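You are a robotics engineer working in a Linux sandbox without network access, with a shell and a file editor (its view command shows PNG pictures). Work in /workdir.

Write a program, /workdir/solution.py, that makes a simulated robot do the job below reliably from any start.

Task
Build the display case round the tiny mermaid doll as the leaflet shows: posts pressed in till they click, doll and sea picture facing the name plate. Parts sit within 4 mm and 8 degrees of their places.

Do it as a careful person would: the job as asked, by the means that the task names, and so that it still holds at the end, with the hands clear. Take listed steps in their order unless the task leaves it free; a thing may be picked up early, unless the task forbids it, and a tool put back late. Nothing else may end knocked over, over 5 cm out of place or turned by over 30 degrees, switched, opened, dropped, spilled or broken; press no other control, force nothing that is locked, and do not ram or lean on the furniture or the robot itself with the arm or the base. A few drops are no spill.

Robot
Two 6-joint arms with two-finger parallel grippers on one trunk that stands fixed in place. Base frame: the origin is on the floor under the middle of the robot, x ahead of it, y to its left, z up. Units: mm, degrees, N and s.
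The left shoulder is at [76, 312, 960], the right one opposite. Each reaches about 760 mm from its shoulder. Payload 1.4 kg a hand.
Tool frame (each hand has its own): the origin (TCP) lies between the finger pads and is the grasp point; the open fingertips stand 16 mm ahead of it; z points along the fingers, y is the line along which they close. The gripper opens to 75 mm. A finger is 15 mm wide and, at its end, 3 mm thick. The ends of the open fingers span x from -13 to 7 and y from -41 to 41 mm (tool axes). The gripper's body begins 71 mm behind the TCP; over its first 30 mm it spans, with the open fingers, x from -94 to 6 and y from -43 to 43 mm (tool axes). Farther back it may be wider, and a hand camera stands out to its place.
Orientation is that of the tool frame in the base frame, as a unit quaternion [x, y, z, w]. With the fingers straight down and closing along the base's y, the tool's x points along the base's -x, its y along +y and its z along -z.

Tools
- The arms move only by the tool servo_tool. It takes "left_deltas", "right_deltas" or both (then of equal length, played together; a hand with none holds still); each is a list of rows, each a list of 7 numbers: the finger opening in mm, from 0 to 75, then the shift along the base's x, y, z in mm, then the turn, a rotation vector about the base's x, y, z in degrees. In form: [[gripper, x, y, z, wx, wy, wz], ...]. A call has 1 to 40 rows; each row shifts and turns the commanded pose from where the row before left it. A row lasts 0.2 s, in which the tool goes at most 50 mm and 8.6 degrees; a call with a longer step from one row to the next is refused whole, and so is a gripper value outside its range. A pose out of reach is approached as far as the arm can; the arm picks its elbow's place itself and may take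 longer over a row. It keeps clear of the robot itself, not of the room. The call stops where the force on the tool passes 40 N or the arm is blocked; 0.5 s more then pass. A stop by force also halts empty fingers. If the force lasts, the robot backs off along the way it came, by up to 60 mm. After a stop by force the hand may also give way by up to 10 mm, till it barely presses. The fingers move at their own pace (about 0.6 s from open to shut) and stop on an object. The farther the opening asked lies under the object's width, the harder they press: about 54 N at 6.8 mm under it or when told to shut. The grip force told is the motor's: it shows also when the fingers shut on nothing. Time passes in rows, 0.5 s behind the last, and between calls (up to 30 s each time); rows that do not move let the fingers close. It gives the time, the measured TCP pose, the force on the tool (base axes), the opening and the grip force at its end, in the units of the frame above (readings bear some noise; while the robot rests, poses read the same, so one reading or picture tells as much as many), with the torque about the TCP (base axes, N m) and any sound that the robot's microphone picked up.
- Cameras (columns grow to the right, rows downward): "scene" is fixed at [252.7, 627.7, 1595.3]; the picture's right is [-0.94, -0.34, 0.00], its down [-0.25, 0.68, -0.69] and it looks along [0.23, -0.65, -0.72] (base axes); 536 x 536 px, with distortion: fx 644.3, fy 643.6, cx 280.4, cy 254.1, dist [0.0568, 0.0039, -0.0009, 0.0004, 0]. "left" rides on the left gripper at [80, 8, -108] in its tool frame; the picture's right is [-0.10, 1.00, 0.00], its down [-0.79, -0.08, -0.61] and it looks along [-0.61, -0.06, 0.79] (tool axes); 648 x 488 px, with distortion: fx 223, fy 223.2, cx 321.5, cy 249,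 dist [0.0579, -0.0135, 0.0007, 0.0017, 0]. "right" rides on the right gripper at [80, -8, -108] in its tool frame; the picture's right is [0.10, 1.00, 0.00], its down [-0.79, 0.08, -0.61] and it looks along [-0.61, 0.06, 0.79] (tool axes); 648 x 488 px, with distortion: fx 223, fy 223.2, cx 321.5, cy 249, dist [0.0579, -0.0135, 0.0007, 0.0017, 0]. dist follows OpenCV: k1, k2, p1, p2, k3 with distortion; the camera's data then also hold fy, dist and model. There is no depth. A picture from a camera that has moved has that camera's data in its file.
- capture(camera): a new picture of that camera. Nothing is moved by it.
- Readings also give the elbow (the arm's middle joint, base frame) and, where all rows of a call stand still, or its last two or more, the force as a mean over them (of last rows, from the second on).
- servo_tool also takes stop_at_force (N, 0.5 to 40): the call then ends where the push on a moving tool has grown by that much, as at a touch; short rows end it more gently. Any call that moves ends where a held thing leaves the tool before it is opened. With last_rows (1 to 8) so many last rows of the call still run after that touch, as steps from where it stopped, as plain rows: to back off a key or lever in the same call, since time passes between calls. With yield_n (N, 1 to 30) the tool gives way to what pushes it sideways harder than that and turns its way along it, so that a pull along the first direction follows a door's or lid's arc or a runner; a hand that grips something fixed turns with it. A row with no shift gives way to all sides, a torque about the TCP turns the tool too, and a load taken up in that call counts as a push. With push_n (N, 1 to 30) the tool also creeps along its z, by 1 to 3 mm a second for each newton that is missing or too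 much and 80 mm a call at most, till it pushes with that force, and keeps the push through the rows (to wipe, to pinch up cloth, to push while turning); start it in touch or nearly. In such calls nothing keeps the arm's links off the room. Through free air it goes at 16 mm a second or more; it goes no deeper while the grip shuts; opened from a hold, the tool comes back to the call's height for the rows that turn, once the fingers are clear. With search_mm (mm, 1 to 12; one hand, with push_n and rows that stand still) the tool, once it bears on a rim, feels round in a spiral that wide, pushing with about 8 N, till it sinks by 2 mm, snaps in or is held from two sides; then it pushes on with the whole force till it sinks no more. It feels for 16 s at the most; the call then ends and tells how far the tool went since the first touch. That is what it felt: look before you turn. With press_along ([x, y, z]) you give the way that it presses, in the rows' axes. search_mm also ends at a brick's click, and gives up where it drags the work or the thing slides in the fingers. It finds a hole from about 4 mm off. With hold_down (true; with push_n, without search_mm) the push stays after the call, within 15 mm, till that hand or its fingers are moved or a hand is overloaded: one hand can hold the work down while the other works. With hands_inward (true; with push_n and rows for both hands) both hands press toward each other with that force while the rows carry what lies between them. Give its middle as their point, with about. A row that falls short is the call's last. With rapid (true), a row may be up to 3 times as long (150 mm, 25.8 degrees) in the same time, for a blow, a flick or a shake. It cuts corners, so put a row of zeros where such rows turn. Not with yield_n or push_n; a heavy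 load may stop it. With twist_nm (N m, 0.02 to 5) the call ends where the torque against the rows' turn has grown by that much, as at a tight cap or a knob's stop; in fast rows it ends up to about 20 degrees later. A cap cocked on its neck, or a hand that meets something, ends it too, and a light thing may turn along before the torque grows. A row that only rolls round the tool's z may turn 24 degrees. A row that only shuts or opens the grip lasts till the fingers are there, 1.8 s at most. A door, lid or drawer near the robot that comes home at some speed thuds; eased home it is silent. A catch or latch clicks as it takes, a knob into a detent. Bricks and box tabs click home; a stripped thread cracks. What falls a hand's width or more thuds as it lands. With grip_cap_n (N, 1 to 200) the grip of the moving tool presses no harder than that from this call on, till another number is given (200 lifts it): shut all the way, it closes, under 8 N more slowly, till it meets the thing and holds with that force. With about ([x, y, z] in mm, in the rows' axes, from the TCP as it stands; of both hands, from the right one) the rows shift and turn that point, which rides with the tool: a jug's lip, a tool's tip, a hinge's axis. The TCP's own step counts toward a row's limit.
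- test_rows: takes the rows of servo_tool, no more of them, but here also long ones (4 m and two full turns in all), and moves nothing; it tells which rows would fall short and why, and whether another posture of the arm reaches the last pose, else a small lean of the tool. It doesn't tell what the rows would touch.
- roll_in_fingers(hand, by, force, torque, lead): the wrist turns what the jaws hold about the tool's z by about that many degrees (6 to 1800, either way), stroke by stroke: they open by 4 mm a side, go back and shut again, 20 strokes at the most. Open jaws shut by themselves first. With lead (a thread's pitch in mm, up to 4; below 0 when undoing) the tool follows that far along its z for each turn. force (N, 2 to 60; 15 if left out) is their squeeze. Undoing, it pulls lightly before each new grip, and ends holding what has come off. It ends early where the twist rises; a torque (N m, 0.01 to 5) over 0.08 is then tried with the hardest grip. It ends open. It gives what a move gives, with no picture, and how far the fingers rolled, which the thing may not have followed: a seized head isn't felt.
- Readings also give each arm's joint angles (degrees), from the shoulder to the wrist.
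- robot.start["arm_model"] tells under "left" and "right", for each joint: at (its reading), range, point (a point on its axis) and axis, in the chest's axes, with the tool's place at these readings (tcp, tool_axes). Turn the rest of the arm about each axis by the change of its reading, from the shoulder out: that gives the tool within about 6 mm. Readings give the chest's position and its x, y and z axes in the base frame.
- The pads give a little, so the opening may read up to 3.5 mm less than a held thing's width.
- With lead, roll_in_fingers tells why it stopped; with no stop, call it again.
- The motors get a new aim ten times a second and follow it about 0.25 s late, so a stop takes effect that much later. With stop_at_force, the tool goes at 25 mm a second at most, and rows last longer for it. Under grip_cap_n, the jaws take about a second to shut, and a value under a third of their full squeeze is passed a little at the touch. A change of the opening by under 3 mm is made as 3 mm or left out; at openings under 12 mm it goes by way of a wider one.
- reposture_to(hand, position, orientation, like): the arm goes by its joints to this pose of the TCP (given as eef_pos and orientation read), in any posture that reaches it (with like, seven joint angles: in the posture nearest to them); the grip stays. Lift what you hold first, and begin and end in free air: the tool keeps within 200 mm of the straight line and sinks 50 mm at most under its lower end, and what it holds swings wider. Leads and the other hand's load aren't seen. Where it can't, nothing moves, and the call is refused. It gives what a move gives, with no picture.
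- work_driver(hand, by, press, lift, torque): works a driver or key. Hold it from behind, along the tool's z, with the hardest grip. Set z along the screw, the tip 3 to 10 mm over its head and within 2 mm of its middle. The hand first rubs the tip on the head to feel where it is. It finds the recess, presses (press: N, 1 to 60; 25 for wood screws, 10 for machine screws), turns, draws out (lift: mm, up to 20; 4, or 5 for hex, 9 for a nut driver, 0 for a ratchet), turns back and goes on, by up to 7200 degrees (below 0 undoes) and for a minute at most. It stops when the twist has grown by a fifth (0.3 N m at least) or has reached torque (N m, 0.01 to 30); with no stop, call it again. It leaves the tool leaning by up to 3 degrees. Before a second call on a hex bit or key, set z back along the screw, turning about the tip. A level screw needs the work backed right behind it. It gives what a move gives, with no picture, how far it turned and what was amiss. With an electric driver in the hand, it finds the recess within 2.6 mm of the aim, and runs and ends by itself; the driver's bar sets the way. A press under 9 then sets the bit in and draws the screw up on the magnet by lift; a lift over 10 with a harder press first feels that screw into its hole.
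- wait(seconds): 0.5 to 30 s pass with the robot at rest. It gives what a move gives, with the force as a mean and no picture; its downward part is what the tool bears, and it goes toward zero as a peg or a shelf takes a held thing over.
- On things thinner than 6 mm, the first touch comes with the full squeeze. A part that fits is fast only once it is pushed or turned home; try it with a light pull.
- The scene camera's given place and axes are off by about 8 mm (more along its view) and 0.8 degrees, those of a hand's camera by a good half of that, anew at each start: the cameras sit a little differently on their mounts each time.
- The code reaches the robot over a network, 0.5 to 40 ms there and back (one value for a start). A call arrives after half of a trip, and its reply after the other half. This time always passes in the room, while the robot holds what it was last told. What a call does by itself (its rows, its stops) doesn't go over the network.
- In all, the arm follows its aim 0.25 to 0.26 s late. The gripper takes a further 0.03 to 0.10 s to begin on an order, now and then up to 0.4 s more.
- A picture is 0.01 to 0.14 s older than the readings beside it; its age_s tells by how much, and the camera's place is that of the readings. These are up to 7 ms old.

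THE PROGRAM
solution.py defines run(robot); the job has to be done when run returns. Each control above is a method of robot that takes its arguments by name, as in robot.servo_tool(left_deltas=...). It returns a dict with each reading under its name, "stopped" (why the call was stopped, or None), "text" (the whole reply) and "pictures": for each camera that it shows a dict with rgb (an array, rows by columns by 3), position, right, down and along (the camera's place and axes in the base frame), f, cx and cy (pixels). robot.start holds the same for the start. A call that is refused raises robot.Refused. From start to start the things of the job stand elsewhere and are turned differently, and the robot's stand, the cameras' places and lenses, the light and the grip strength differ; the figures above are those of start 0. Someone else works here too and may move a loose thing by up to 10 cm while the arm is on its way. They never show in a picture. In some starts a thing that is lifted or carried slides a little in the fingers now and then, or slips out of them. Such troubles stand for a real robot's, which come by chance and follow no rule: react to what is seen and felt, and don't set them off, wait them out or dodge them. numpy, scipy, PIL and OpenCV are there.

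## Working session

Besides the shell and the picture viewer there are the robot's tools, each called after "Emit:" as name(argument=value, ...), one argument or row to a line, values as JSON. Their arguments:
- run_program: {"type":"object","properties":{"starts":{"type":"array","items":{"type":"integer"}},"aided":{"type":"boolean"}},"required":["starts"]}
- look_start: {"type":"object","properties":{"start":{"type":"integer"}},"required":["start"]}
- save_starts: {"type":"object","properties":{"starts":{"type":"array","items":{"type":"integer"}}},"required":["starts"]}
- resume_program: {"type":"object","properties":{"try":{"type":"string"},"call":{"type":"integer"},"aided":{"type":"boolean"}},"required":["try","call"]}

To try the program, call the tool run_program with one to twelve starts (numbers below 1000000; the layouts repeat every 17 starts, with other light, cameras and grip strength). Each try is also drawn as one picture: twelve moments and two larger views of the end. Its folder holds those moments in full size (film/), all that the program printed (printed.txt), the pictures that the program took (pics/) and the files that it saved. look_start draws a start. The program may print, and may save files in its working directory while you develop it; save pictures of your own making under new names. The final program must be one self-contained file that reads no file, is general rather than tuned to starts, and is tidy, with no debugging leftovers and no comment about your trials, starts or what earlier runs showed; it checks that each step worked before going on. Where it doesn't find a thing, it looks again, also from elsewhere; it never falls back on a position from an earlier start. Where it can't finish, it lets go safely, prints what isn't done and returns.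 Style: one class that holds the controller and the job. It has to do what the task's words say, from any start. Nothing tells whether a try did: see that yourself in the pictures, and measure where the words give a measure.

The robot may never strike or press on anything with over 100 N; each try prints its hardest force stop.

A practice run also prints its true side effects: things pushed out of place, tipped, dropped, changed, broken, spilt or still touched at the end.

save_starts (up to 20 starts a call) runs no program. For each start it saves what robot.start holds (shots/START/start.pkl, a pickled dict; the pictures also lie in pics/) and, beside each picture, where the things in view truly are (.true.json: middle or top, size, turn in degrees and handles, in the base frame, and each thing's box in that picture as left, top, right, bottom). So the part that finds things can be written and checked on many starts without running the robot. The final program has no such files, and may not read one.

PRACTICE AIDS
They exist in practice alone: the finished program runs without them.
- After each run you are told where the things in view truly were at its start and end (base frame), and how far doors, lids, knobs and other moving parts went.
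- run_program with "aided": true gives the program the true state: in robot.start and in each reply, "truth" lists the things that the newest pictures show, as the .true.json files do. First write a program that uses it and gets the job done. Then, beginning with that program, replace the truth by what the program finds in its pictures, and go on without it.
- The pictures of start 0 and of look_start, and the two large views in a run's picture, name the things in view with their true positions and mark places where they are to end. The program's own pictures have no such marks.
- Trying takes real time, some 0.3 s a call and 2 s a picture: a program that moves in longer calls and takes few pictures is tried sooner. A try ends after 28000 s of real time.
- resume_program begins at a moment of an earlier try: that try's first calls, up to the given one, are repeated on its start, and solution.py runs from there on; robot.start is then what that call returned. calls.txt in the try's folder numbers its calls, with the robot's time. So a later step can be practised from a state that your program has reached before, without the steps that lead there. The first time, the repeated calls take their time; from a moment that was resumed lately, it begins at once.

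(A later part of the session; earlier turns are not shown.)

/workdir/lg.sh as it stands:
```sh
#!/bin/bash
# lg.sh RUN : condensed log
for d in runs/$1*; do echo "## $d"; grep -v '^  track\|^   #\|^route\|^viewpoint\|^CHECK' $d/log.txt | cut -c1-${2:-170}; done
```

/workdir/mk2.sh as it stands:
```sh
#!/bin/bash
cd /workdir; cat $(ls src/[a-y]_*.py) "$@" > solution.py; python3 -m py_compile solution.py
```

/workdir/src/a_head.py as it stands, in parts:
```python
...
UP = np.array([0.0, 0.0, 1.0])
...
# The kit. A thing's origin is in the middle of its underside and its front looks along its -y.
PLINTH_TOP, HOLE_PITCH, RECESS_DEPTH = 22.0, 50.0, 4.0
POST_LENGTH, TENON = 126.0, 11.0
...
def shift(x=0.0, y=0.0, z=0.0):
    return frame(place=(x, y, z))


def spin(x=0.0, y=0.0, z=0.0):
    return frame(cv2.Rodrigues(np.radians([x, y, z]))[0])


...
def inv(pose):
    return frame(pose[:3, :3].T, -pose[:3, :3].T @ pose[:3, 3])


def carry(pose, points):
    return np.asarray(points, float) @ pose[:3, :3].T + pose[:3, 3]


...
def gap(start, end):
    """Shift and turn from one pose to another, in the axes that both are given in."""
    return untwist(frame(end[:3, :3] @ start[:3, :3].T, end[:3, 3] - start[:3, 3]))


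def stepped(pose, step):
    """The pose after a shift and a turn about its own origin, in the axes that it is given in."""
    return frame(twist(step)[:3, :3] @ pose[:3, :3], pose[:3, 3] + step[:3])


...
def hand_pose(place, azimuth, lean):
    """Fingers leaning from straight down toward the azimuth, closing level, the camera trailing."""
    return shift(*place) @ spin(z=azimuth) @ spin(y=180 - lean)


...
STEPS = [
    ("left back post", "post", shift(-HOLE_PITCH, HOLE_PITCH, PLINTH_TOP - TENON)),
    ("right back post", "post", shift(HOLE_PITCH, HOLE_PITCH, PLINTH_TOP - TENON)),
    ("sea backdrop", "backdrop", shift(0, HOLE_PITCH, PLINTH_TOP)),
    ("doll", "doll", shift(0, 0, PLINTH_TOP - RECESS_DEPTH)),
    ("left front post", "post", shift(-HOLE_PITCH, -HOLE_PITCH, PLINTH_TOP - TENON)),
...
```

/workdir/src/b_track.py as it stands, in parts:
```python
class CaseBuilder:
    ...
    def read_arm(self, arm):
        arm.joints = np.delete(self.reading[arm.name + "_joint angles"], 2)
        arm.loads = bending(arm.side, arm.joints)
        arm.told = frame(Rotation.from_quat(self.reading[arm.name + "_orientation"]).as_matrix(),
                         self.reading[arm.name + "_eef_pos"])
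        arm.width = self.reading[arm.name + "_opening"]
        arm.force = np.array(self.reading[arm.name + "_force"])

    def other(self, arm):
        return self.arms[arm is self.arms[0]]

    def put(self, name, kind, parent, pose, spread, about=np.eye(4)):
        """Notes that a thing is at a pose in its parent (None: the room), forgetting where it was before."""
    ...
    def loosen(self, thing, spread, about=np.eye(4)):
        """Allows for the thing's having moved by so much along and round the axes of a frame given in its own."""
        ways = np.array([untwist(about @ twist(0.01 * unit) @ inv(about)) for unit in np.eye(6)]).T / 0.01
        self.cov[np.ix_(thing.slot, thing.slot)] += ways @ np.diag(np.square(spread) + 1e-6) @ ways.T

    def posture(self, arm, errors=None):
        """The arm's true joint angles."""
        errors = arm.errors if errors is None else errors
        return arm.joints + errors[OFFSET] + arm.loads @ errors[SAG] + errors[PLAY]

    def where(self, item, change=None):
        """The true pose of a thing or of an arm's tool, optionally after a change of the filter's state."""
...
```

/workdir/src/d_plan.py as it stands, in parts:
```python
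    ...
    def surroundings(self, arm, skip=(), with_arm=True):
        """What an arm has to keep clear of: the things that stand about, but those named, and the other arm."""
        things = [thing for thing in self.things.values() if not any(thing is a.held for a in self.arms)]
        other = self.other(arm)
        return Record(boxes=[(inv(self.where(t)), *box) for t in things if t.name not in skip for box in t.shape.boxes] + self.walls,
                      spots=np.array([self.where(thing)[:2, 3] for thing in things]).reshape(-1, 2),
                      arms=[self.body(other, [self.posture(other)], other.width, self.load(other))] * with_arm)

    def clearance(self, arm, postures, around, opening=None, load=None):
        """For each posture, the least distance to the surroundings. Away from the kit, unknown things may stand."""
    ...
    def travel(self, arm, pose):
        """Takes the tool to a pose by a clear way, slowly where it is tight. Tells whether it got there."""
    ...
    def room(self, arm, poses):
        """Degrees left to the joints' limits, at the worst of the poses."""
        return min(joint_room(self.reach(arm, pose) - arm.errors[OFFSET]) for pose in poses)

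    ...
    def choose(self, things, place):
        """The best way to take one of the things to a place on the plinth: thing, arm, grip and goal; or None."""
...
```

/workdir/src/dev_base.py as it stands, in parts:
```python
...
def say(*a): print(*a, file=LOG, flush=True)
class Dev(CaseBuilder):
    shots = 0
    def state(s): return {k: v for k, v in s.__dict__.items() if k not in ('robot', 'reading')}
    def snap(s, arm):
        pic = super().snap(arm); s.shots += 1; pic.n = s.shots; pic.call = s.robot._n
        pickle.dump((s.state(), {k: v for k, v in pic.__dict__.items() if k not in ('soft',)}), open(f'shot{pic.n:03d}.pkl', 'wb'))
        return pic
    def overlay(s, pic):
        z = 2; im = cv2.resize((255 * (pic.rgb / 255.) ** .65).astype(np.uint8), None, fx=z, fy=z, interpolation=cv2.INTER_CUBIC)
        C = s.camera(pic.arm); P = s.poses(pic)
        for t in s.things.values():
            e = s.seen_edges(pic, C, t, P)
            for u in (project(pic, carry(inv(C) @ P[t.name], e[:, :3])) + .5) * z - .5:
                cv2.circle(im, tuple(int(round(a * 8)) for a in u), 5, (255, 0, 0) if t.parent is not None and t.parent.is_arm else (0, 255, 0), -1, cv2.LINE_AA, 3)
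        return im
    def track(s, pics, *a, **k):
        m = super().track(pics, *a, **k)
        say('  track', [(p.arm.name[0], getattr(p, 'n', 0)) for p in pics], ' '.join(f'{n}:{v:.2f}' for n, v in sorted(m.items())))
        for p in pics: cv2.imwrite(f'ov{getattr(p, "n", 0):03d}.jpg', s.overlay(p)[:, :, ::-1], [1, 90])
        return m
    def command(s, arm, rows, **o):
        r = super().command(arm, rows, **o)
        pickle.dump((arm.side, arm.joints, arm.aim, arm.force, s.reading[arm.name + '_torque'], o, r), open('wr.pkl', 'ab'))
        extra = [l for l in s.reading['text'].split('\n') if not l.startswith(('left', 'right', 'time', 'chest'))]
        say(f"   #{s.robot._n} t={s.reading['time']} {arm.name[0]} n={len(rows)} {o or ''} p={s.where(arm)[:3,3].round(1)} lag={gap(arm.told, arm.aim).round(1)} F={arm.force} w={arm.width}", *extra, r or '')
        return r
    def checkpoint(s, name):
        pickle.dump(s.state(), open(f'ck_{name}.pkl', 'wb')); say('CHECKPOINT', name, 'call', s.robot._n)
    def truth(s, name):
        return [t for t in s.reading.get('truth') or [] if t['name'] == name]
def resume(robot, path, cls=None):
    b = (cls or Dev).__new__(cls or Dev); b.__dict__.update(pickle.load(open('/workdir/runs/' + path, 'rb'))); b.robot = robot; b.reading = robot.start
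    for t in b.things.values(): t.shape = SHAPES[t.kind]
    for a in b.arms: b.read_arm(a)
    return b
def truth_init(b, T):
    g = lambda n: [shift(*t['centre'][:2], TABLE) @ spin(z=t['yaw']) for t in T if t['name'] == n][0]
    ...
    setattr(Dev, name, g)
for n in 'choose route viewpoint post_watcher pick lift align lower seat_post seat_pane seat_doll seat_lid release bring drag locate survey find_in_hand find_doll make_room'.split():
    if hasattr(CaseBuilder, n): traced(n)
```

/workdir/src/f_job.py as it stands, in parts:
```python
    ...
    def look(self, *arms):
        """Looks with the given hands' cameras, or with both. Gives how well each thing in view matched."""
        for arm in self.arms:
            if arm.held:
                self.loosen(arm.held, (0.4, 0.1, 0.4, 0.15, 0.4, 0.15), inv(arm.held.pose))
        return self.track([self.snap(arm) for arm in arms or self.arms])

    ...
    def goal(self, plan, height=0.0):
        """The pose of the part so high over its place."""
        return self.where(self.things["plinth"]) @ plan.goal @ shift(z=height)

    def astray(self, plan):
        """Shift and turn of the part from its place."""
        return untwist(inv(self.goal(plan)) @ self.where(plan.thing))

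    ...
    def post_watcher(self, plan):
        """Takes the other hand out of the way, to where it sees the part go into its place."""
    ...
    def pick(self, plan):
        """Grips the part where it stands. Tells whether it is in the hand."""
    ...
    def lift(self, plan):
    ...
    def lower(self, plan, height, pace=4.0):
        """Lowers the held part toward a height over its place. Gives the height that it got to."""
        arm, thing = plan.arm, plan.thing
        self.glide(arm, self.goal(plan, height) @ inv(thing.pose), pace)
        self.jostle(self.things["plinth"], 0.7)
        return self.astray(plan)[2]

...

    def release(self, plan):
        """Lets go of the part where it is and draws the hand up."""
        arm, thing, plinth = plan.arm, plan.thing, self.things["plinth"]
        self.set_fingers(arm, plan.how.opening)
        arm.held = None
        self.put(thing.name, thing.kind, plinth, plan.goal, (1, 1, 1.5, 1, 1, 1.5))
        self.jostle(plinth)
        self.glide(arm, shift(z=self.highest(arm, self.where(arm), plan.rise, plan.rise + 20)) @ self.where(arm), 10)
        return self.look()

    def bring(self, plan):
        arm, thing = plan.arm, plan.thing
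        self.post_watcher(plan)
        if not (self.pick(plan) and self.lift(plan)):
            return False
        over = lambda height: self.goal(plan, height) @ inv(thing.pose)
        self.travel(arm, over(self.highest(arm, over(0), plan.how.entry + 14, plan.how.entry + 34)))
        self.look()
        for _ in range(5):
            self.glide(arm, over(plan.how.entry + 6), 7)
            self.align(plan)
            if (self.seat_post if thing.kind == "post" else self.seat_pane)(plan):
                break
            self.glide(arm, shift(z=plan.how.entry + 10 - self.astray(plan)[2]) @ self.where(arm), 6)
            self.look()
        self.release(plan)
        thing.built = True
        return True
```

View /workdir/v/a.png

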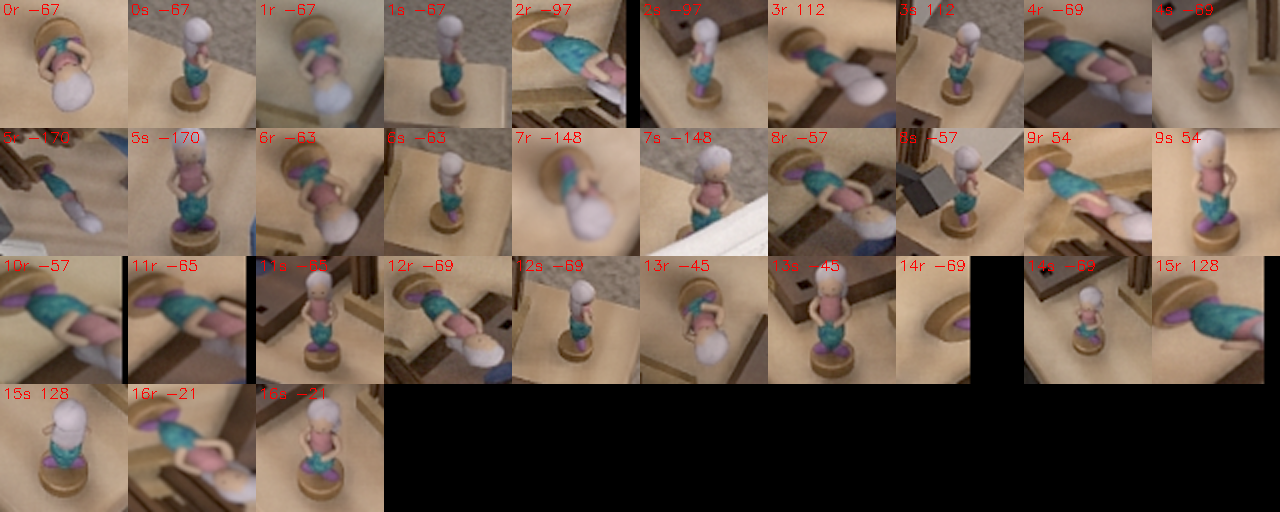

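```bash
cd /workdir; python3 - <<'E'
s=open('src/f_job.py').read()
s=s.replace('''    def release(self, plan):''','''    def set_down(self, plan):
        """Lowers the doll into its recess, or the lid onto the posts."""
        self.lower(plan, -2, 3)
        self.look()
        return self.astray(plan)[2] < 1.8

    def release(self, plan):''')
s=s.replace('''(self.seat_post if thing.kind == "post" else self.seat_pane)(plan)''','''{"post": self.seat_post, "doll": self.set_down, "lid": self.set_down}.get(thing.kind, self.seat_pane)(plan)''')
open('src/f_job.py','w').write(s)
s=open('src/dev_base.py').read()
s=s.replace("seat_doll seat_lid","set_down")
open('src/dev_base.py','w').write(s)
E
cat > src/dev_e2.py <<'E'
def run(robot):
    b = resume(robot, '010_start0/ck_end.pkl'); L, R = b.arms
    b.loosen(b.things['doll'], (3, 3, 0, 0, 0, 5))
    for name, kind, place in STEPS[3:9]:
        b.checkpoint(name.replace(' ', '_')); say('=====', name)
        plan = b.choose([t for t in b.things.values() if t.kind == kind and not t.built], place)
        if not b.bring(plan): break
        say('TRUTH', [(t['name'], t['centre'], t['yaw'], t['tilt']) for t in b.reading.get('truth') or [] if abs(t['centre'][0] - 434) < 70 and abs(t['centre'][1] - 11) < 70])
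    b.checkpoint('end')
E
./mk2.sh src/dev_base.py src/dev_e2.py; head -3 runs/010_start0/calls.txt; tail -3 runs/010_start0/calls.txt
```

```text
1 0.1 s capture
2 0.7 s capture
3 2.8 s servo_tool
155 161.4 s servo_tool
156 161.4 s capture
157 161.5 s capture
```

Emit:
resume_program(
  try="010_start0",
  call=157,
  aided=true,
)

```text
start 0: the program ran to its end; ended at 485 s after 312 calls; force stops 0; side effects: none; picture: runs/012_start0/film.png
truly, at the start (base frame, mm): case plinth middle [434.0, 11.0, 741.0], turned -99.0 degrees; sea backdrop middle [563.0, 155.0, 791.0], turned -97.0 degrees; clear pane middle [518.0, 160.0, 791.0], turned -97.0 degrees; clear pane middle [474.0, 165.0, 791.0], turned -97.0 degrees; clear pane middle [429.0, 171.0, 791.0], turned -97.0 degrees; tiny mermaid doll middle [354.0, -130.0, 778.0], turned -67.0 degrees; case lid middle [612.0, -113.0, 749.0], turned -99.0 degrees; grooved post middle [452.0, -93.0, 800.0], turned -89.0 degrees; grooved post middle [508.0, -92.0, 800.0], turned -89.0 degrees; grooved post middle [453.0, -137.0, 800.0], turned -89.0 degrees; grooved post middle [509.0, -136.0, 800.0], turned -89.0 degrees; post block middle [480.0, -115.0, 739.0], turned -89.0 degrees; photo printer middle [579.0, 487.0, 783.0], turned -9.0 degrees; closed laptop middle [550.0, 393.0, 738.0], turned -9.0 degrees; slotted block middle [496.0, 163.0, 740.0], turned -97.0 degrees
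truly, at the end (base frame, mm): case plinth middle [434.0, 11.0, 741.0], turned -99.0 degrees; sea backdrop middle [484.0, 4.0, 808.0], turned -99.0 degrees; clear pane middle [384.0, 19.0, 808.0], turned -99.0 degrees; clear pane middle [426.0, -39.0, 808.0], turned -9.0 degrees; clear pane middle [441.0, 60.0, 808.0], turned -9.0 degrees; tiny mermaid doll middle [434.0, 10.0, 794.0], turned -99.0 degrees; case lid middle [612.0, -113.0, 749.0], turned -99.0 degrees; grooved post middle [491.0, 52.0, 804.0], turned -9.0 degrees; grooved post middle [377.0, -31.0, 804.0], turned -99.0 degrees; grooved post middle [475.0, -46.0, 804.0], turned -9.0 degrees; grooved post middle [392.0, 68.0, 804.0], turned -99.0 degrees; post block middle [480.0, -114.0, 739.0], turned -89.0 degrees; slotted block middle [496.0, 163.0, 740.0], turned -97.0 degrees; closed laptop middle [550.0, 393.0, 738.0], turned -9.0 degrees
```

```bash
cd /workdir; ./lg.sh 012 200 | cut -c1-230; tail -2 runs/012_start0/log.txt
```

```text
## runs/012_start0
===== doll
choose((doll),[ 0.  0. 18.]) -> [doll right az90 ln20 x0 z85 rooms [51. 26.] clear 14 worth -3.4] cpu0.3 
post_watcher() -> None cpu0.5 astray [149.95 -56.04 -18.     0.    -0.    32.52]
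pick() -> True cpu1.4 astray [152.23 -56.97 -18.04  -0.03   0.15  31.28]
lift() -> True cpu0.5 astray [153.85 -56.55 144.01   0.4   -0.02  31.16]
align() -> None cpu0.5 astray [ 0.61  0.37  7.09 -0.16 -0.26 -0.  ]
lower(-2,3) -> 0.8 cpu0.0 astray [ 0.3   0.22  0.85  0.12 -0.14  0.08]
set_down() -> True cpu0.8 astray [ 0.78  0.63  1.11  0.14 -0.2   0.04]
release() -> <dict> cpu0.5 astray [ 0.55  0.61 -2.51  0.18  0.15  0.68]
bring() -> True cpu4.8 astray [ 0.55  0.61 -2.51  0.18  0.15  0.68]
TRUTH [('case plinth', [434.0, 11.0, 741.0], -99.0, 0), ('sea backdrop', [484.0, 4.0, 808.0], -99.0, 0), ('tiny mermaid doll', [434.0, 10.0, 794.0], -99.0, 0), ('grooved post', [491.0, 52.0, 804.0], -
===== left front post
choose((post2,post3),[-50. -50.  11.]) -> [post3 right az180 ln25 x0 z108 rooms [23. 28.] clear 16 worth -3.9] cpu0.1 
post_watcher() -> None cpu1.1 astray [183.01 147.59  -4.5   -0.12   0.05  10.2 ]
pick() -> True cpu1.9 astray [183.33 147.56  -4.5   -0.84  -0.04   9.98]
lift() -> True cpu0.7 astray [183.85 145.94  85.93  -1.12   0.11  10.16]
align() -> None cpu3.0 astray [-0.07 -0.33 16.29  0.04  0.06 -0.04]
lower(10.0) -> 12.1 cpu0.0 astray [ 0.1  -0.14 12.11  0.16  0.16 -0.07]
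seat_post() -> True cpu0.0 astray [-1.83 -0.81  0.72 -0.19  0.38 -0.1 ]
release() -> <dict> cpu0.7 astray [-0.05 -0.14  0.   -0.18 -0.1  -0.  ]
bring() -> True cpu8.6 astray [-0.05 -0.14  0.   -0.18 -0.1  -0.  ]
TRUTH [('case plinth', [434.0, 11.0, 741.0], -99.0, 0), ('sea backdrop', [484.0, 4.0, 808.0], -99.0, 0), ('tiny mermaid doll', [434.0, 10.0, 794.0], -99.0, 0), ('grooved post', [491.0, 52.0, 804.0], -
===== right front post
choose((post2),[ 50. -50.  11.]) -> [post2 right az180 ln30 x0 z108 rooms [24. 44.] clear 14 worth -3.9] cpu0.1 
post_watcher() -> None cpu0.5 astray [ 40.06 139.13  -4.5   -0.19   0.04   9.77]
pick() -> True cpu1.2 astray [ 40.12 139.56  -4.5   -0.71   0.02   9.99]
lift() -> True cpu0.5 astray [ 40.23 139.62 103.57  -0.06   0.22   9.87]
align() -> None cpu2.1 astray [ 0.35  0.71 16.05  0.15 -0.01  0.07]
lower(10.0) -> 10.9 cpu0.0 astray [ 1.41 -0.41 10.95 -0.2  -0.34  0.07]
seat_post() -> False cpu0.0 astray [ 1.74 -0.26 11.45 -0.1  -0.14 -0.02]
align() -> None cpu1.5 astray [ 0.03  0.58 14.62 -0.05 -0.01  0.  ]
lower(10.0) -> 11.5 cpu0.0 astray [-0.17 -0.49 11.5  -0.01  0.05  0.  ]
seat_post() -> True cpu0.0 astray [-0.64  0.35  0.69 -0.15  0.14 -0.02]
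release() -> <dict> cpu0.5 astray [-0.07 -0.04 -0.   -0.17  0.16  0.31]
bring() -> True cpu7.7 astray [-0.07 -0.04 -0.   -0.17  0.16  0.31]
TRUTH [('case plinth', [434.0, 11.0, 741.0], -99.0, 0), ('sea backdrop', [484.0, 4.0, 808.0], -99.0, 0), ('tiny mermaid doll', [434.0, 10.0, 794.0], -99.0, 0), ('grooved post', [491.0, 52.0, 804.0], -
===== left pane
choose((pane0,pane1,pane2),[-50.   0.  22.]) -> [pane0 left az-0 ln30 x0 z98 rooms [33. 32.] clear 21 worth -3.1] cpu0.9 
post_watcher() -> None cpu0.1 astray [-29.97 107.83 -16.93  -0.15   0.1  -87.74]
pick() -> True cpu1.5 astray [-30.12 107.75 -16.93  -0.01   0.09 -88.01]
lift() -> True cpu0.5 astray [-29.69 106.32 126.93  -0.78  -0.81 -87.71]
align() -> None cpu0.5 astray [ -0.47   0.16 120.09  -0.17  -0.03   0.06]
lower(105.0,4) -> 106.7 cpu0.0 astray [ -1.12  -0.23 106.67  -0.05   0.01  -0.04]
lower(80,6) -> 79.9 cpu0.0 astray [-0.72 -0.14 79.89 -0.12  0.3   0.14]
lower(50,6) -> 49.4 cpu0.0 astray [-1.3  -0.23 49.38 -0.01  0.31 -0.03]
lower(20,6) -> 19.2 cpu0.0 astray [-0.82  1.15 19.25 -0.1   0.33  0.1 ]
lower(-2,6) -> 0.1 cpu0.0 astray [-1.2  -1.47  0.14 -0.22  0.19 -0.13]
seat_pane() -> True cpu2.5 astray [-0.54 -0.15  0.29 -0.2   0.15 -0.04]
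release() -> <dict> cpu0.5 astray [ 0.   -0.4   0.6  -0.09  0.14  0.01]
bring() -> True cpu6.2 astray [ 0.   -0.4   0.6  -0.09  0.14  0.01]
TRUTH [('case plinth', [434.0, 11.0, 741.0], -99.0, 0), ('sea backdrop', [484.0, 4.0, 808.0], -99.0, 0), ('clear pane', [441.0, 60.0, 808.0], -9.0, 0), ('tiny mermaid doll', [434.0, 10.0, 794.0], -99.
===== right pane
choose((pane1,pane2),[50.  0. 22.]) -> [pane1 left az-0 ln30 x0 z98 rooms [26. 21.] clear 21 worth -4.4] cpu0.6 
post_watcher() -> None cpu0.2 astray [ 14.98 209.26 -16.99  -0.16   0.12 -87.74]
pick() -> True cpu1.4 astray [ 15.56 209.46 -16.99  -0.14   0.18 -87.82]
lift() -> True cpu0.6 astray [ 14.81 208.13  95.17  -0.98  -0.26 -87.66]
align() -> None cpu2.4 astray [ -0.3   -0.35 119.69   0.06  -0.13  -0.11]
lower(105.0,4) -> 115.8 cpu0.0 astray [ -3.64   1.56 115.79  -0.01  -0.23  -0.17]
seat_pane() -> False cpu0.5 astray [ -3.83   2.54 115.52   0.07  -0.06  -0.06]
align() -> None cpu0.9 astray [ -0.27  -0.32 117.9   -0.    -0.02   0.03]
lower(105.0,4) -> 103.4 cpu0.0 astray [ -0.39  -0.21 103.39   0.12   0.14   0.02]
lower(80,6) -> 75.8 cpu0.0 astray [ 0.21  0.76 75.82  0.17  0.23  0.2 ]
lower(50,6) -> 50.5 cpu0.0 astray [-0.62 -1.26 50.5  -0.06 -0.19 -0.13]
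lower(20,6) -> 21.3 cpu0.0 astray [-0.14  0.52 21.33  0.1  -0.04  0.12]
lower(-2,6) -> -0.2 cpu0.0 astray [-0.29  0.03 -0.15  0.06 -0.16 -0.02]
seat_pane() -> True cpu2.9 astray [ 0.   -0.21  0.02  0.03 -0.22 -0.03]
release() -> <dict> cpu0.5 astray [ 0.    0.01  0.41  0.16 -0.21 -0.02]
bring() -> True cpu10.9 astray [ 0.    0.01  0.41  0.16 -0.21 -0.02]
TRUTH [('case plinth', [434.0, 11.0, 741.0], -99.0, 0), ('sea backdrop', [484.0, 4.0, 808.0], -99.0, 0), ('clear pane', [426.0, -39.0, 808.0], -9.0, 0), ('clear pane', [441.0, 60.0, 808.0], -9.0, 0), 
===== front pane
choose((pane2),[  0. -50.  22.]) -> [pane2 left az-0 ln30 x0 z98 rooms [17. 21.] clear 21 worth -5.3] cpu0.3 
post_watcher() -> None cpu1.3 astray [-160.98  110.11  -17.03   -0.17   -0.02    2.19]
pick() -> True cpu1.8 astray [-161.16  110.62  -17.03   -0.3    -0.09    2.12]
lift() -> True cpu0.9 astray [-161.39  107.93   43.92   -0.68   -0.17    2.16]
align() -> None cpu0.5 astray [  0.48  -0.67 120.46   0.1    0.33  -0.24]
lower(105.0,4) -> 104.7 cpu0.0 astray [  0.94   0.18 104.69   0.27   0.26  -0.16]
lower(80,6) -> 80.0 cpu0.0 astray [ 0.47  0.05 79.99 -0.09  0.49 -0.11]
lower(50,6) -> 49.2 cpu0.0 astray [ 0.22 -0.38 49.21 -0.14  0.4  -0.08]
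lower(20,6) -> 19.7 cpu0.0 astray [ 1.11 -0.33 19.73 -0.11  0.29 -0.01]
lower(-2,6) -> 0.6 cpu0.0 astray [ 0.61 -0.65  0.57 -0.17  0.31 -0.05]
seat_pane() -> True cpu3.4 astray [ 0.46 -0.49  0.64 -0.13  0.31 -0.03]
release() -> <dict> cpu0.9 astray [-0.   -0.54  1.1  -0.19 -0.01  0.07]
bring() -> True cpu9.7 astray [-0.   -0.54  1.1  -0.19 -0.01  0.07]
TRUTH [('case plinth', [434.0, 11.0, 741.0], -99.0, 0), ('sea backdrop', [484.0, 4.0, 808.0], -99.0, 0), ('clear pane', [384.0, 19.0, 808.0], -99.0, 0), ('clear pane', [426.0, -39.0, 808.0], -9.0, 0),
TRUTH [('case plinth', [434.0, 11.0, 741.0], -99.0, 0), ('sea backdrop', [484.0, 4.0, 808.0], -99.0, 0), ('clear pane', [384.0, 19.0, 808.0], -99.0, 0), ('clear pane', [426.0, -39.0, 808.0], -9.0, 0), ('clear pane', [441.0, 60.0, 808.0], -9.0, 0), ('tiny mermaid doll', [434.0, 10.0, 794.0], -99.0, 0), ('grooved post', [491.0, 52.0, 804.0], -9.0, 0), ('grooved post', [377.0, -31.0, 804.0], -99.0, 0), ('grooved post', [475.0, -46.0, 804.0], -9.0, 0), ('grooved post', [392.0, 68.0, 804.0], -99.0, 0)]
CHECKPOINT end call 313
```

View /workdir/runs/012_start0/film.png

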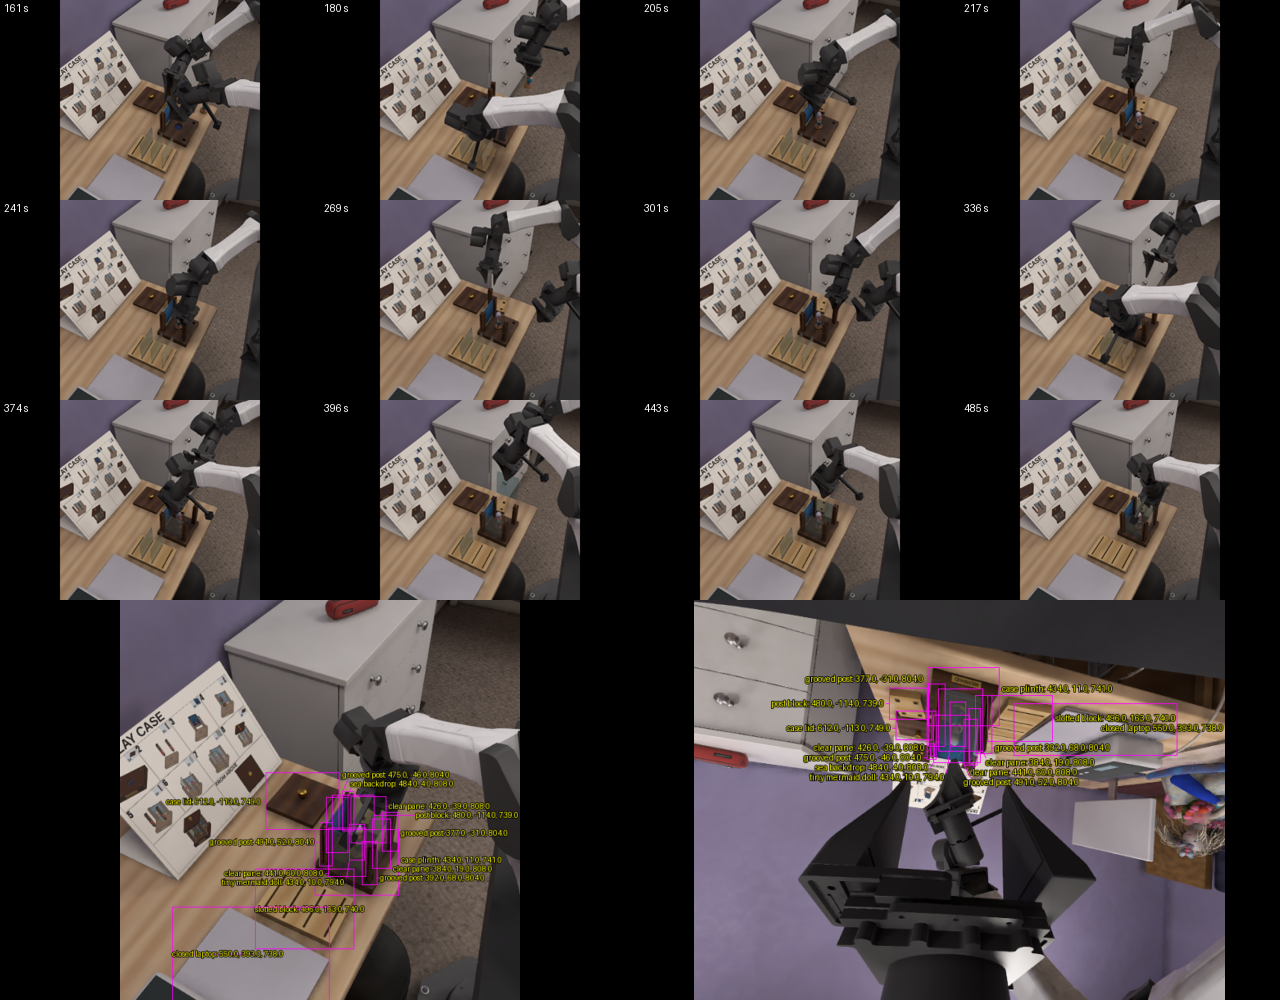

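```bash
cd /workdir; sed -i 's/PLINTH_TOP, HOLE_PITCH, RECESS_DEPTH = 22.0, 50.0, 4.0/PLINTH_TOP, HOLE_PITCH, RECESS_DEPTH = 22.0, 50.0, 6.0/' src/a_head.py
cat > src/dev_e2.py <<'E'
def run(robot):
    b = resume(robot, '012_start0/ck_end.pkl'); L, R = b.arms
    name, kind, place = STEPS[9]
    plan = b.choose([b.things['lid']], place)
    b.post_watcher(plan); b.pick(plan); b.lift(plan)
    b.checkpoint('lifted')
    arm, thing = plan.arm, plan.thing; w = b.other(arm)
    b.travel(arm, b.goal(plan, 90) @ inv(thing.pose)); b.look()
    c = b.where(thing)[:3, 3]
    for az, lean, d, dz in ((-60, 80, 200, -70), (-90, 85, 190, -60), (-45, 85, 200, -80)):
        pose = hand_pose((0, 0, 0), az, lean); pose[:3, 3] = c - d * carry(spin(z=az), (1, 0, 0)) + dz * UP - (pose @ w.mount)[:3, 3] * [1, 1, 0]
        pose = pose @ spin(z=0)
        say('room', b.room(w, [pose]))
        if b.room(w, [pose]) > 3 and b.travel(w, pose): b.look()
    b.travel(arm, shift(z=40) @ b.where(arm)); b.look()
    b.checkpoint('end')
E
./mk2.sh src/dev_base.py src/dev_e2.py
```

```text
(no output)
```

Emit:
resume_program(
  try="012_start0",
  call=312,
  aided=true,
)

```text
start 0: the program ran to its end; ended at 363 s after 35 calls; force stops 1, the hardest at 44 N; side effects: dc lid is still touched; picture: runs/013_start0/film.png
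truly, at the start (base frame, mm): case plinth middle [434.0, 11.0, 741.0], turned -99.0 degrees; sea backdrop middle [563.0, 155.0, 791.0], turned -97.0 degrees; clear pane middle [518.0, 160.0, 791.0], turned -97.0 degrees; clear pane middle [474.0, 165.0, 791.0], turned -97.0 degrees; clear pane middle [429.0, 171.0, 791.0], turned -97.0 degrees; tiny mermaid doll middle [354.0, -130.0, 778.0], turned -67.0 degrees; case lid middle [612.0, -113.0, 749.0], turned -99.0 degrees; grooved post middle [452.0, -93.0, 800.0], turned -89.0 degrees; grooved post middle [508.0, -92.0, 800.0], turned -89.0 degrees; grooved post middle [453.0, -137.0, 800.0], turned -89.0 degrees; grooved post middle [509.0, -136.0, 800.0], turned -89.0 degrees; post block middle [480.0, -115.0, 739.0], turned -89.0 degrees; photo printer middle [579.0, 487.0, 783.0], turned -9.0 degrees; closed laptop middle [550.0, 393.0, 738.0], turned -9.0 degrees; slotted block middle [496.0, 163.0, 740.0], turned -97.0 degrees
truly, at the end (base frame, mm): case plinth middle [493.0, 22.0, 741.0], turned -83.0 degrees; sea backdrop middle [543.0, 28.0, 808.0], turned -84.0 degrees; clear pane middle [518.0, 160.0, 791.0], turned -97.0 degrees; clear pane middle [474.0, 165.0, 791.0], turned -97.0 degrees; clear pane middle [430.0, 170.0, 792.0], turned -97.0 degrees; tiny mermaid doll middle [494.0, 22.0, 794.0], turned -84.0 degrees; case lid middle [389.0, -6.0, 972.0], turned -99.0 degrees; grooved post middle [537.0, 78.0, 804.0], turned 6.0 degrees; grooved post middle [449.0, -33.0, 804.0], turned -83.0 degrees; grooved post middle [548.0, -22.0, 804.0], turned 6.0 degrees; grooved post middle [412.0, 130.0, 760.0], turned 173.0 degrees; post block middle [479.0, -114.0, 739.0], turned -90.0 degrees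; slotted block middle [496.0, 163.0, 740.0], turned -97.0 degrees
```

```bash
cd /workdir; wc -l runs/012_start0/calls.txt; sed -n '156,159p' runs/012_start0/calls.txt; tail -2 runs/012_start0/calls.txt; grep -n CHECK runs/012_start0/log.txt; grep -m1 '   #' runs/012_start0/log.txt
```

```text
469 runs/012_start0/calls.txt
156 161.4 s capture
157 161.5 s capture
158 166.6 s servo_tool
159 170.3 s servo_tool
468 484.9 s capture
469 484.9 s capture
1:CHECKPOINT doll call 1
42:CHECKPOINT left_front_post call 33
107:CHECKPOINT right_front_post call 91
183:CHECKPOINT left_pane call 161
236:CHECKPOINT right_pane call 205
307:CHECKPOINT front_pane call 270
359:CHECKPOINT end call 313
   #2 t=166.6 l n=19  p=[425.3 157.5 924.5] lag=[ 1.7 -0.4  0.1 -1.3  0.4 -0.5] F=[-8.5 -2.7 -2.4] w=74.9 
```

```bash
cd /workdir; python3 - <<'E'
s=open('src/dev_base.py').read()
s=s.replace("    shots = 0\n","    shots = 0; base = 0\n").replace("'call', s.robot._n)","'call', s.robot._n + s.base)").replace("#{s.robot._n}","#{s.robot._n + s.base}")
s=s.replace("def resume(robot, path, cls=None):","def resume(robot, path, call, cls=None):").replace("b.robot = robot; b.reading = robot.start\n","b.robot = robot; b.reading = robot.start; b.base = call - 1\n")
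s=s.replace("    for a in b.arms: b.read_arm(a)\n","    for a in b.arms:\n        j = a.joints; b.read_arm(a); assert np.abs(j - a.joints).max() < 1, 'wrong resume point'\n")
open('src/dev_base.py','w').write(s)
E
sed -i "s#'012_start0/ck_end.pkl')#'012_start0/ck_end.pkl', 469)#" src/dev_e2.py; ./mk2.sh src/dev_base.py src/dev_e2.py
```

```text
(no output)
```

Emit:
resume_program(
  try="012_start0",
  call=469,
  aided=true,
)

```text
start 0: the program ran to its end; ended at 543 s after 35 calls; force stops 0; side effects: dc post0 is still touched; dc post3 is still touched; dc pane0 is still touched; dc doll is still touched; picture: runs/014_start0/film.png
truly, at the start (base frame, mm): case plinth middle [434.0, 11.0, 741.0], turned -99.0 degrees; sea backdrop middle [563.0, 155.0, 791.0], turned -97.0 degrees; clear pane middle [518.0, 160.0, 791.0], turned -97.0 degrees; clear pane middle [474.0, 165.0, 791.0], turned -97.0 degrees; clear pane middle [429.0, 171.0, 791.0], turned -97.0 degrees; tiny mermaid doll middle [354.0, -130.0, 778.0], turned -67.0 degrees; case lid middle [612.0, -113.0, 749.0], turned -99.0 degrees; grooved post middle [452.0, -93.0, 800.0], turned -89.0 degrees; grooved post middle [508.0, -92.0, 800.0], turned -89.0 degrees; grooved post middle [453.0, -137.0, 800.0], turned -89.0 degrees; grooved post middle [509.0, -136.0, 800.0], turned -89.0 degrees; post block middle [480.0, -115.0, 739.0], turned -89.0 degrees; photo printer middle [579.0, 487.0, 783.0], turned -9.0 degrees; closed laptop middle [550.0, 393.0, 738.0], turned -9.0 degrees; slotted block middle [496.0, 163.0, 740.0], turned -97.0 degrees
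truly, at the end (base frame, mm): case plinth middle [436.0, 13.0, 741.0], turned -97.0 degrees; sea backdrop middle [486.0, 6.0, 809.0], turned -97.0 degrees; clear pane middle [383.0, 19.0, 809.0], turned -93.0 degrees; clear pane middle [430.0, -36.0, 809.0], turned -7.0 degrees; clear pane middle [438.0, 54.0, 809.0], turned 6.0 degrees; tiny mermaid doll middle [433.0, 5.0, 796.0], turned -95.0 degrees; case lid middle [611.0, -112.0, 749.0], turned -99.0 degrees; grooved post middle [492.0, 57.0, 804.0], turned -7.0 degrees; grooved post middle [380.0, -30.0, 804.0], turned -97.0 degrees; grooved post middle [479.0, -42.0, 804.0], turned -7.0 degrees; grooved post middle [369.0, 142.0, 739.0], turned 158.0 degrees; slotted block middle [496.0, 163.0, 740.0], turned -97.0 degrees; post block middle [481.0, -114.0, 739.0], turned -89.0 degrees; display case leaflet middle [840.0, -30.0, 863.0], turned -98.0 degrees; closed laptop middle [550.0, 393.0, 738.0], turned -9.0 degrees
```

```bash
cd /workdir; cut -c1-220 runs/014_start0/log.txt
```

```text
choose((lid),[  0.   0. 137.]) -> [lid right az120 ln35 x0 z31 rooms [26. 36.] clear 14 worth -4.6] cpu0.2 
viewpoint(left,<(4, 3)>,<dict>,((<(7, 287, 3)>,<(287,)>)),[-0.35  0.94  0.  ],lid) -> None cpu0.7 
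post_watcher() -> None cpu0.7 astray [  93.5   195.4  -136.99    0.     -0.      0.11]
route(right,[18.11 55.58 64.86 24.59 88.63 -1.96]) -> <(29, 6)> cpu0.8 
   #470 t=492.1 r n=35  p=[ 478.3  -60.7 1102.6] lag=[ 140.7  -57.2 -291.   -20.5    5.5   23.7] F=[-0.2  1.1  2.7] w=43.9 
  track [('l', 211), ('r', 212)] backdrop:1.00 block:0.57 doll:0.78 lid:0.93 pane0:0.96 pane1:0.54 pane2:0.92 plinth:0.87 post0:0.75 post1:0.97 post2:0.72 post3:0.20
   #473 t=494.5 r n=7  p=[ 407.9 -172.8  893.4] lag=[ 137.5  -60.6 -287.7  -14.2    4.9   27.4] F=[0.5 2.3 2.3] w=43.9 
   #474 t=495.8 r n=4  p=[434.5 -90.5 791.6] lag=[ 140.7  -58.7 -286.2  -21.9    1.    22. ] F=[0.1 0.  2.8] w=43.9 
   #475 t=497.3 r n=4  p=[ 502.3 -191.5  793.7] lag=[ 142.3  -56.5 -284.   -23.6    4.1   19.3] F=[-4.6 -1.6  2.2] w=43.9 
   #476 t=498.8 r n=5  p=[486.  -79.9 784.9] lag=[ 138.7  -28.4 -280.2  -17.     4.4   23.7] F=[ -8.6 -11.    5.8] w=43.4 
   #477 t=499.5 r n=22  p=[484.9 -80.9 785. ] lag=[126.8 -36.3 -30.1 -18.2   9.7  25.8] F=[ 3.2 -5.3 -1.4] w=43.4 
  track [('r', 213)] block:0.60 doll:0.07 lid:0.95 pane1:0.09 plinth:0.06 post1:0.35 post2:0.80
   #479 t=501.1 r n=4  p=[ 543.5 -137.5  779. ] lag=[135.6 -64.2 -45.7 -26.6   4.5  21.8] F=[-5.3 -1.7  3.1] w=43.9 
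   #480 t=502.4 r n=4  p=[552.9 -58.9 785.9] lag=[120.1 -65.8 -62.1 -30.6   4.8  19.2] F=[-4.5 -4.1  2.7] w=43.9 
   #481 t=503.5 r n=3  p=[ 554.  -127.7  764.1] lag=[120.7 -72.1 -57.1 -28.    8.   20.4] F=[1.8 0.6 0.9] w=43.9 
   #482 t=504.7 r n=3  p=[ 555.8 -129.5  757.8] lag=[ 85.5 -84.4 -98.9 -29.7  17.   21. ] F=[-2.5 -1.4  9.4] w=43.9 
   #483 t=506.3 r n=3  p=[ 570.7 -126.9  759.3] lag=[  11.6 -104.2 -155.6  -32.6   33.7   22.4] F=[0.4 0.  1.1] w=43.9 stops so far: 1 stopped in row 3 (right hand): the arm was blocked (hand on something outside); the c
   #484 t=507.4 r n=1  p=[ 571.3 -127.6  759.5] lag=[-0.9  0.8 -0.8  0.2  0.1  0.1] F=[-0.8  0.1  0.9] w=0.0 stops so far: 1 
  track [('l', 214), ('r', 215)] backdrop:0.53 block:0.48 doll:0.23 lid:0.78 pane0:0.21 pane1:0.36 pane2:0.39 plinth:0.23 post0:0.08 post1:0.27 post2:0.18 post3:0.08 rack:0.84
pick() -> False cpu2.1 astray [  93.29  196.14 -136.91   -0.4    -0.08   -0.03]
   #487 t=511.4 r n=15  p=[ 569.3 -129.7  917.1] lag=[ 5.2  1.5 20.5  1.2 -2.7  0.1] F=[-0.6 -0.6 -3.6] w=0.0 stops so far: 1 
  track [('l', 216), ('r', 217)] backdrop:0.55 block:0.69 doll:0.23 lid:0.27 pane0:0.19 pane1:0.47 pane2:0.42 plinth:0.21 post0:0.09 post1:0.28 post2:0.21 post3:0.13 rack:0.95
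lift() -> False cpu0.5 astray [ 95.42 193.23  19.57  -1.71  -0.69  -0.04]
CHECKPOINT lifted call 489
route(right,[ 47.31   6.12 109.09  15.96 109.84  16.48]) -> <(19, 6)> cpu0.5 
   #490 t=514.8 r n=21  p=[476.9 -57.3 958. ] lag=[-81.7  61.3  28.9   4.   -1.8   1.6] F=[8.1 2.9 1.4] w=0.0 stops so far: 1 
  track [('l', 218), ('r', 219)] backdrop:0.46 block:0.46 doll:0.27 lid:0.30 pane0:0.22 pane1:0.26 pane2:0.40 plinth:0.26 post0:0.18 post1:0.27 post2:0.29 post3:0.20 rack:0.96
room 23.266117302681337
route(left,[ 24.26  37.57 130.33 -65.64  54.89  -7.12]) -> <(38, 6)> cpu1.0 
   #493 t=524.9 l n=40  p=[480.8  19.6 856.7] lag=[-18.4  -5.4  -9.7   0.4   4.   -1.7] F=[2.9 0.6 4.2] w=75.1 stops so far: 1 
  track [('l', 220), ('r', 221)] backdrop:0.56 doll:0.46 lid:0.29 pane1:0.21 pane2:0.68 post0:0.50 post1:0.25 post2:0.23 post3:0.05 rack:1.00
room 12.627039942716944
route(left,[ 14.    49.37 101.36 -40.85  14.85 -19.26]) -> <(23, 6)> cpu0.6 
   #496 t=531.5 l n=25  p=[501.7  19.4 867.1] lag=[ 7.8  8.6 -6.9  0.6 -0.1  2.8] F=[-8.9 -0.8  4.8] w=75.1 stops so far: 1 
  track [('l', 222), ('r', 223)] backdrop:0.73 block:1.00 doll:0.18 lid:0.29 pane0:0.00 pane1:0.20 pane2:0.38 plinth:0.17 post0:0.57 post1:0.29 post2:0.18 post3:0.04 rack:1.00
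room 3.481961583381306
route(left,[ 33.25  42.52 138.08 -85.5   78.3   -1.04]) -> <(37, 6)> cpu0.4 
   #499 t=540.7 l n=39  p=[474.3  29.7 841.9] lag=[-28.9 -23.2  -4.8   0.    2.5  -6. ] F=[7.3 4.9 4.2] w=75.1 stops so far: 1 
  track [('l', 224), ('r', 225)] backdrop:0.80 doll:0.16 lid:0.37 pane0:0.14 pane1:0.19 plinth:0.32 post0:0.60 post1:0.43 post3:0.00
route(right,[ 34.28  13.3   97.15  21.85 101.12   7.31]) -> <(2, 6)> cpu0.0 
   #502 t=542.7 r n=5  p=[ 539.7 -110.5  982.8] lag=[-70.9  58.   27.1   3.5  -2.3   1.8] F=[-5.6 -2.1 -2.5] w=0.0 stops so far: 1 
  track [('l', 226), ('r', 227)] backdrop:0.41 doll:0.21 lid:0.24 pane0:0.19 plinth:0.35 post0:0.64 post3:0.30 rack:0.95
CHECKPOINT end call 504
```

View /workdir/runs/014_start0/film.png

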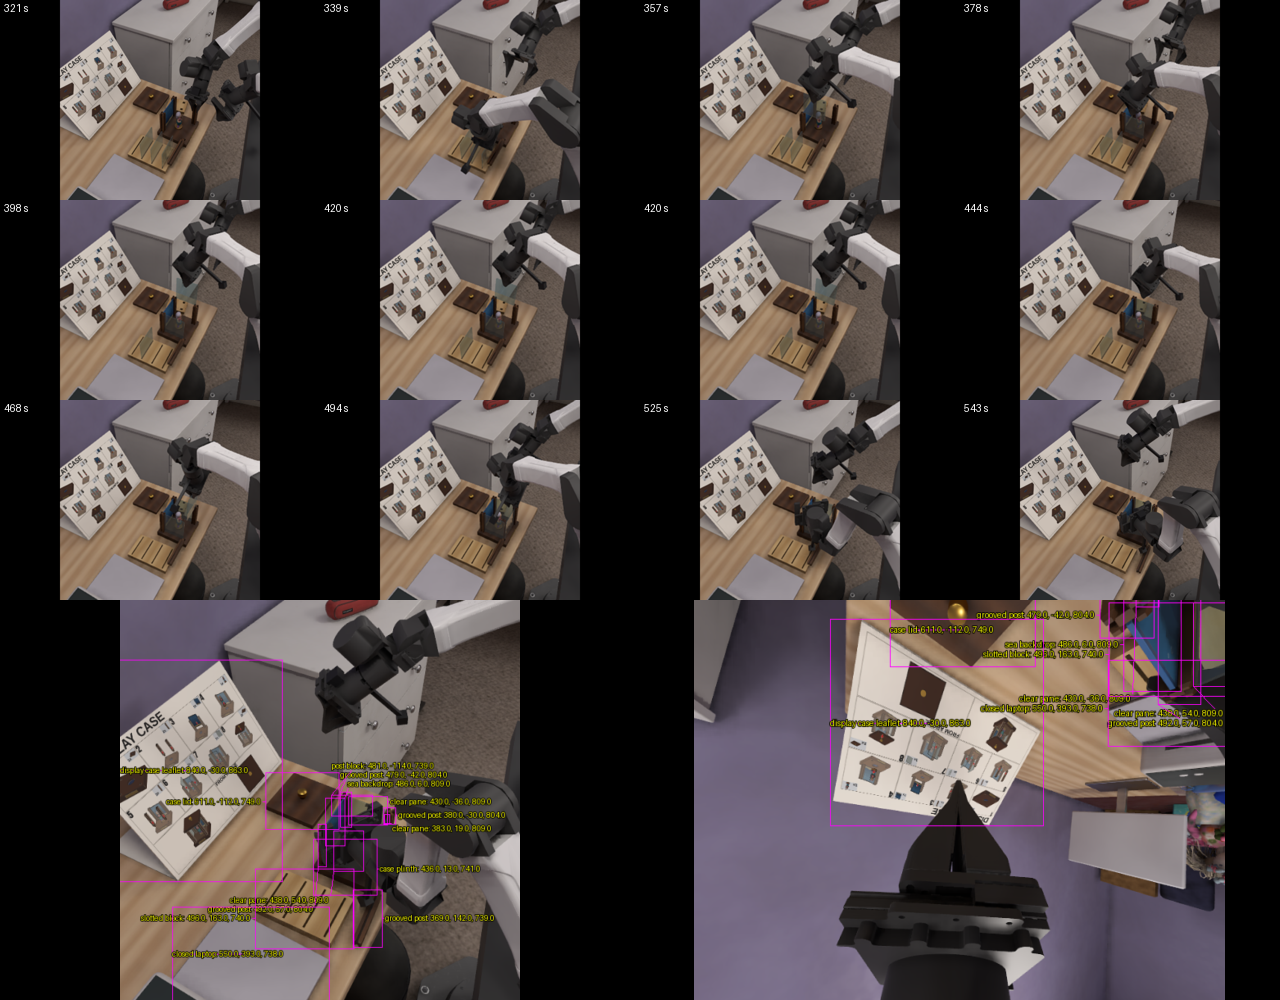

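```bash
cd /workdir
python3 - <<'E'
s=open('src/dev_base.py').read()
s=s.replace("if not l.startswith(('left', 'right', 'time', 'chest'))]","if not l.startswith(('left_', 'right_', 'time', 'chest'))]")
open('src/dev_base.py','w').write(s)
E
cat > src/dev_e2.py <<'E'
def rows_to(a, b, n):
    return [[75.0, *map(float, gap(a, b) / n)]] * n
def run(robot):
    b = Dev(robot); L, R = b.arms
    b.put('lid', 'lid', None, shift(612, -113, 730), np.zeros(6))
    b.travel(L, hand_pose((400, 100, 1000), -10, 20))
    end = hand_pose((400, 100, 1000), 10, 20)
    r = robot.test_rows(right_deltas=rows_to(R.aim, end, 26)); say({k: v for k, v in r.items() if k != 'pictures'})
    r = robot.test_rows(right_deltas=rows_to(R.aim, shift(y=20) @ R.aim, 2)); say(r['text'])
    rows = rows_to(R.aim, end, 26)
    for k in range(0, 20, 2):
        R.aim = stepped(stepped(R.aim, np.array(rows[0][1:])), np.array(rows[0][1:]))
        b.command(R, rows[:2] + [[75.0] + [0.0] * 6]); say('clear', b.clearance(R, [b.posture(R)], Record(**{**vars(b.surroundings(R)), 'boxes': []})))
    say(b.reading['text'])
E
./mk2.sh src/dev_base.py src/dev_e2.py
```

```text
(no output)
```

Emit:
run_program(
  starts=[0],
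)

```text
start 0: the program ran to its end; ended at 14 s after 13 calls; force stops 0; side effects: none; picture: runs/015_start0/film.png
truly, at the start (base frame, mm): case plinth middle [434.0, 11.0, 741.0], turned -99.0 degrees; sea backdrop middle [563.0, 155.0, 791.0], turned -97.0 degrees; clear pane middle [518.0, 160.0, 791.0], turned -97.0 degrees; clear pane middle [474.0, 165.0, 791.0], turned -97.0 degrees; clear pane middle [429.0, 171.0, 791.0], turned -97.0 degrees; tiny mermaid doll middle [354.0, -130.0, 778.0], turned -67.0 degrees; case lid middle [612.0, -113.0, 749.0], turned -99.0 degrees; grooved post middle [452.0, -93.0, 800.0], turned -89.0 degrees; grooved post middle [508.0, -92.0, 800.0], turned -89.0 degrees; grooved post middle [453.0, -137.0, 800.0], turned -89.0 degrees; grooved post middle [509.0, -136.0, 800.0], turned -89.0 degrees; post block middle [480.0, -115.0, 739.0], turned -89.0 degrees; photo printer middle [579.0, 487.0, 783.0], turned -9.0 degrees; closed laptop middle [550.0, 393.0, 738.0], turned -9.0 degrees; slotted block middle [496.0, 163.0, 740.0], turned -97.0 degrees
truly, at the end (base frame, mm): case plinth middle [434.0, 11.0, 741.0], turned -99.0 degrees; sea backdrop middle [563.0, 155.0, 791.0], turned -97.0 degrees; clear pane middle [518.0, 160.0, 791.0], turned -97.0 degrees; clear pane middle [474.0, 165.0, 791.0], turned -97.0 degrees; clear pane middle [429.0, 171.0, 791.0], turned -97.0 degrees; tiny mermaid doll middle [354.0, -130.0, 778.0], turned -67.0 degrees; case lid middle [612.0, -113.0, 749.0], turned -99.0 degrees; grooved post middle [452.0, -93.0, 800.0], turned -89.0 degrees; grooved post middle [508.0, -92.0, 800.0], turned -89.0 degrees; grooved post middle [453.0, -137.0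, 800.0], turned -89.0 degrees; grooved post middle [509.0, -136.0, 800.0], turned -89.0 degrees; post block middle [480.0, -115.0, 739.0], turned -89.0 degrees; slotted block middle [496.0, 163.0, 740.0], turned -97.0 degrees; closed laptop middle [550.0, 393.0, 738.0], turned -9.0 degrees
```

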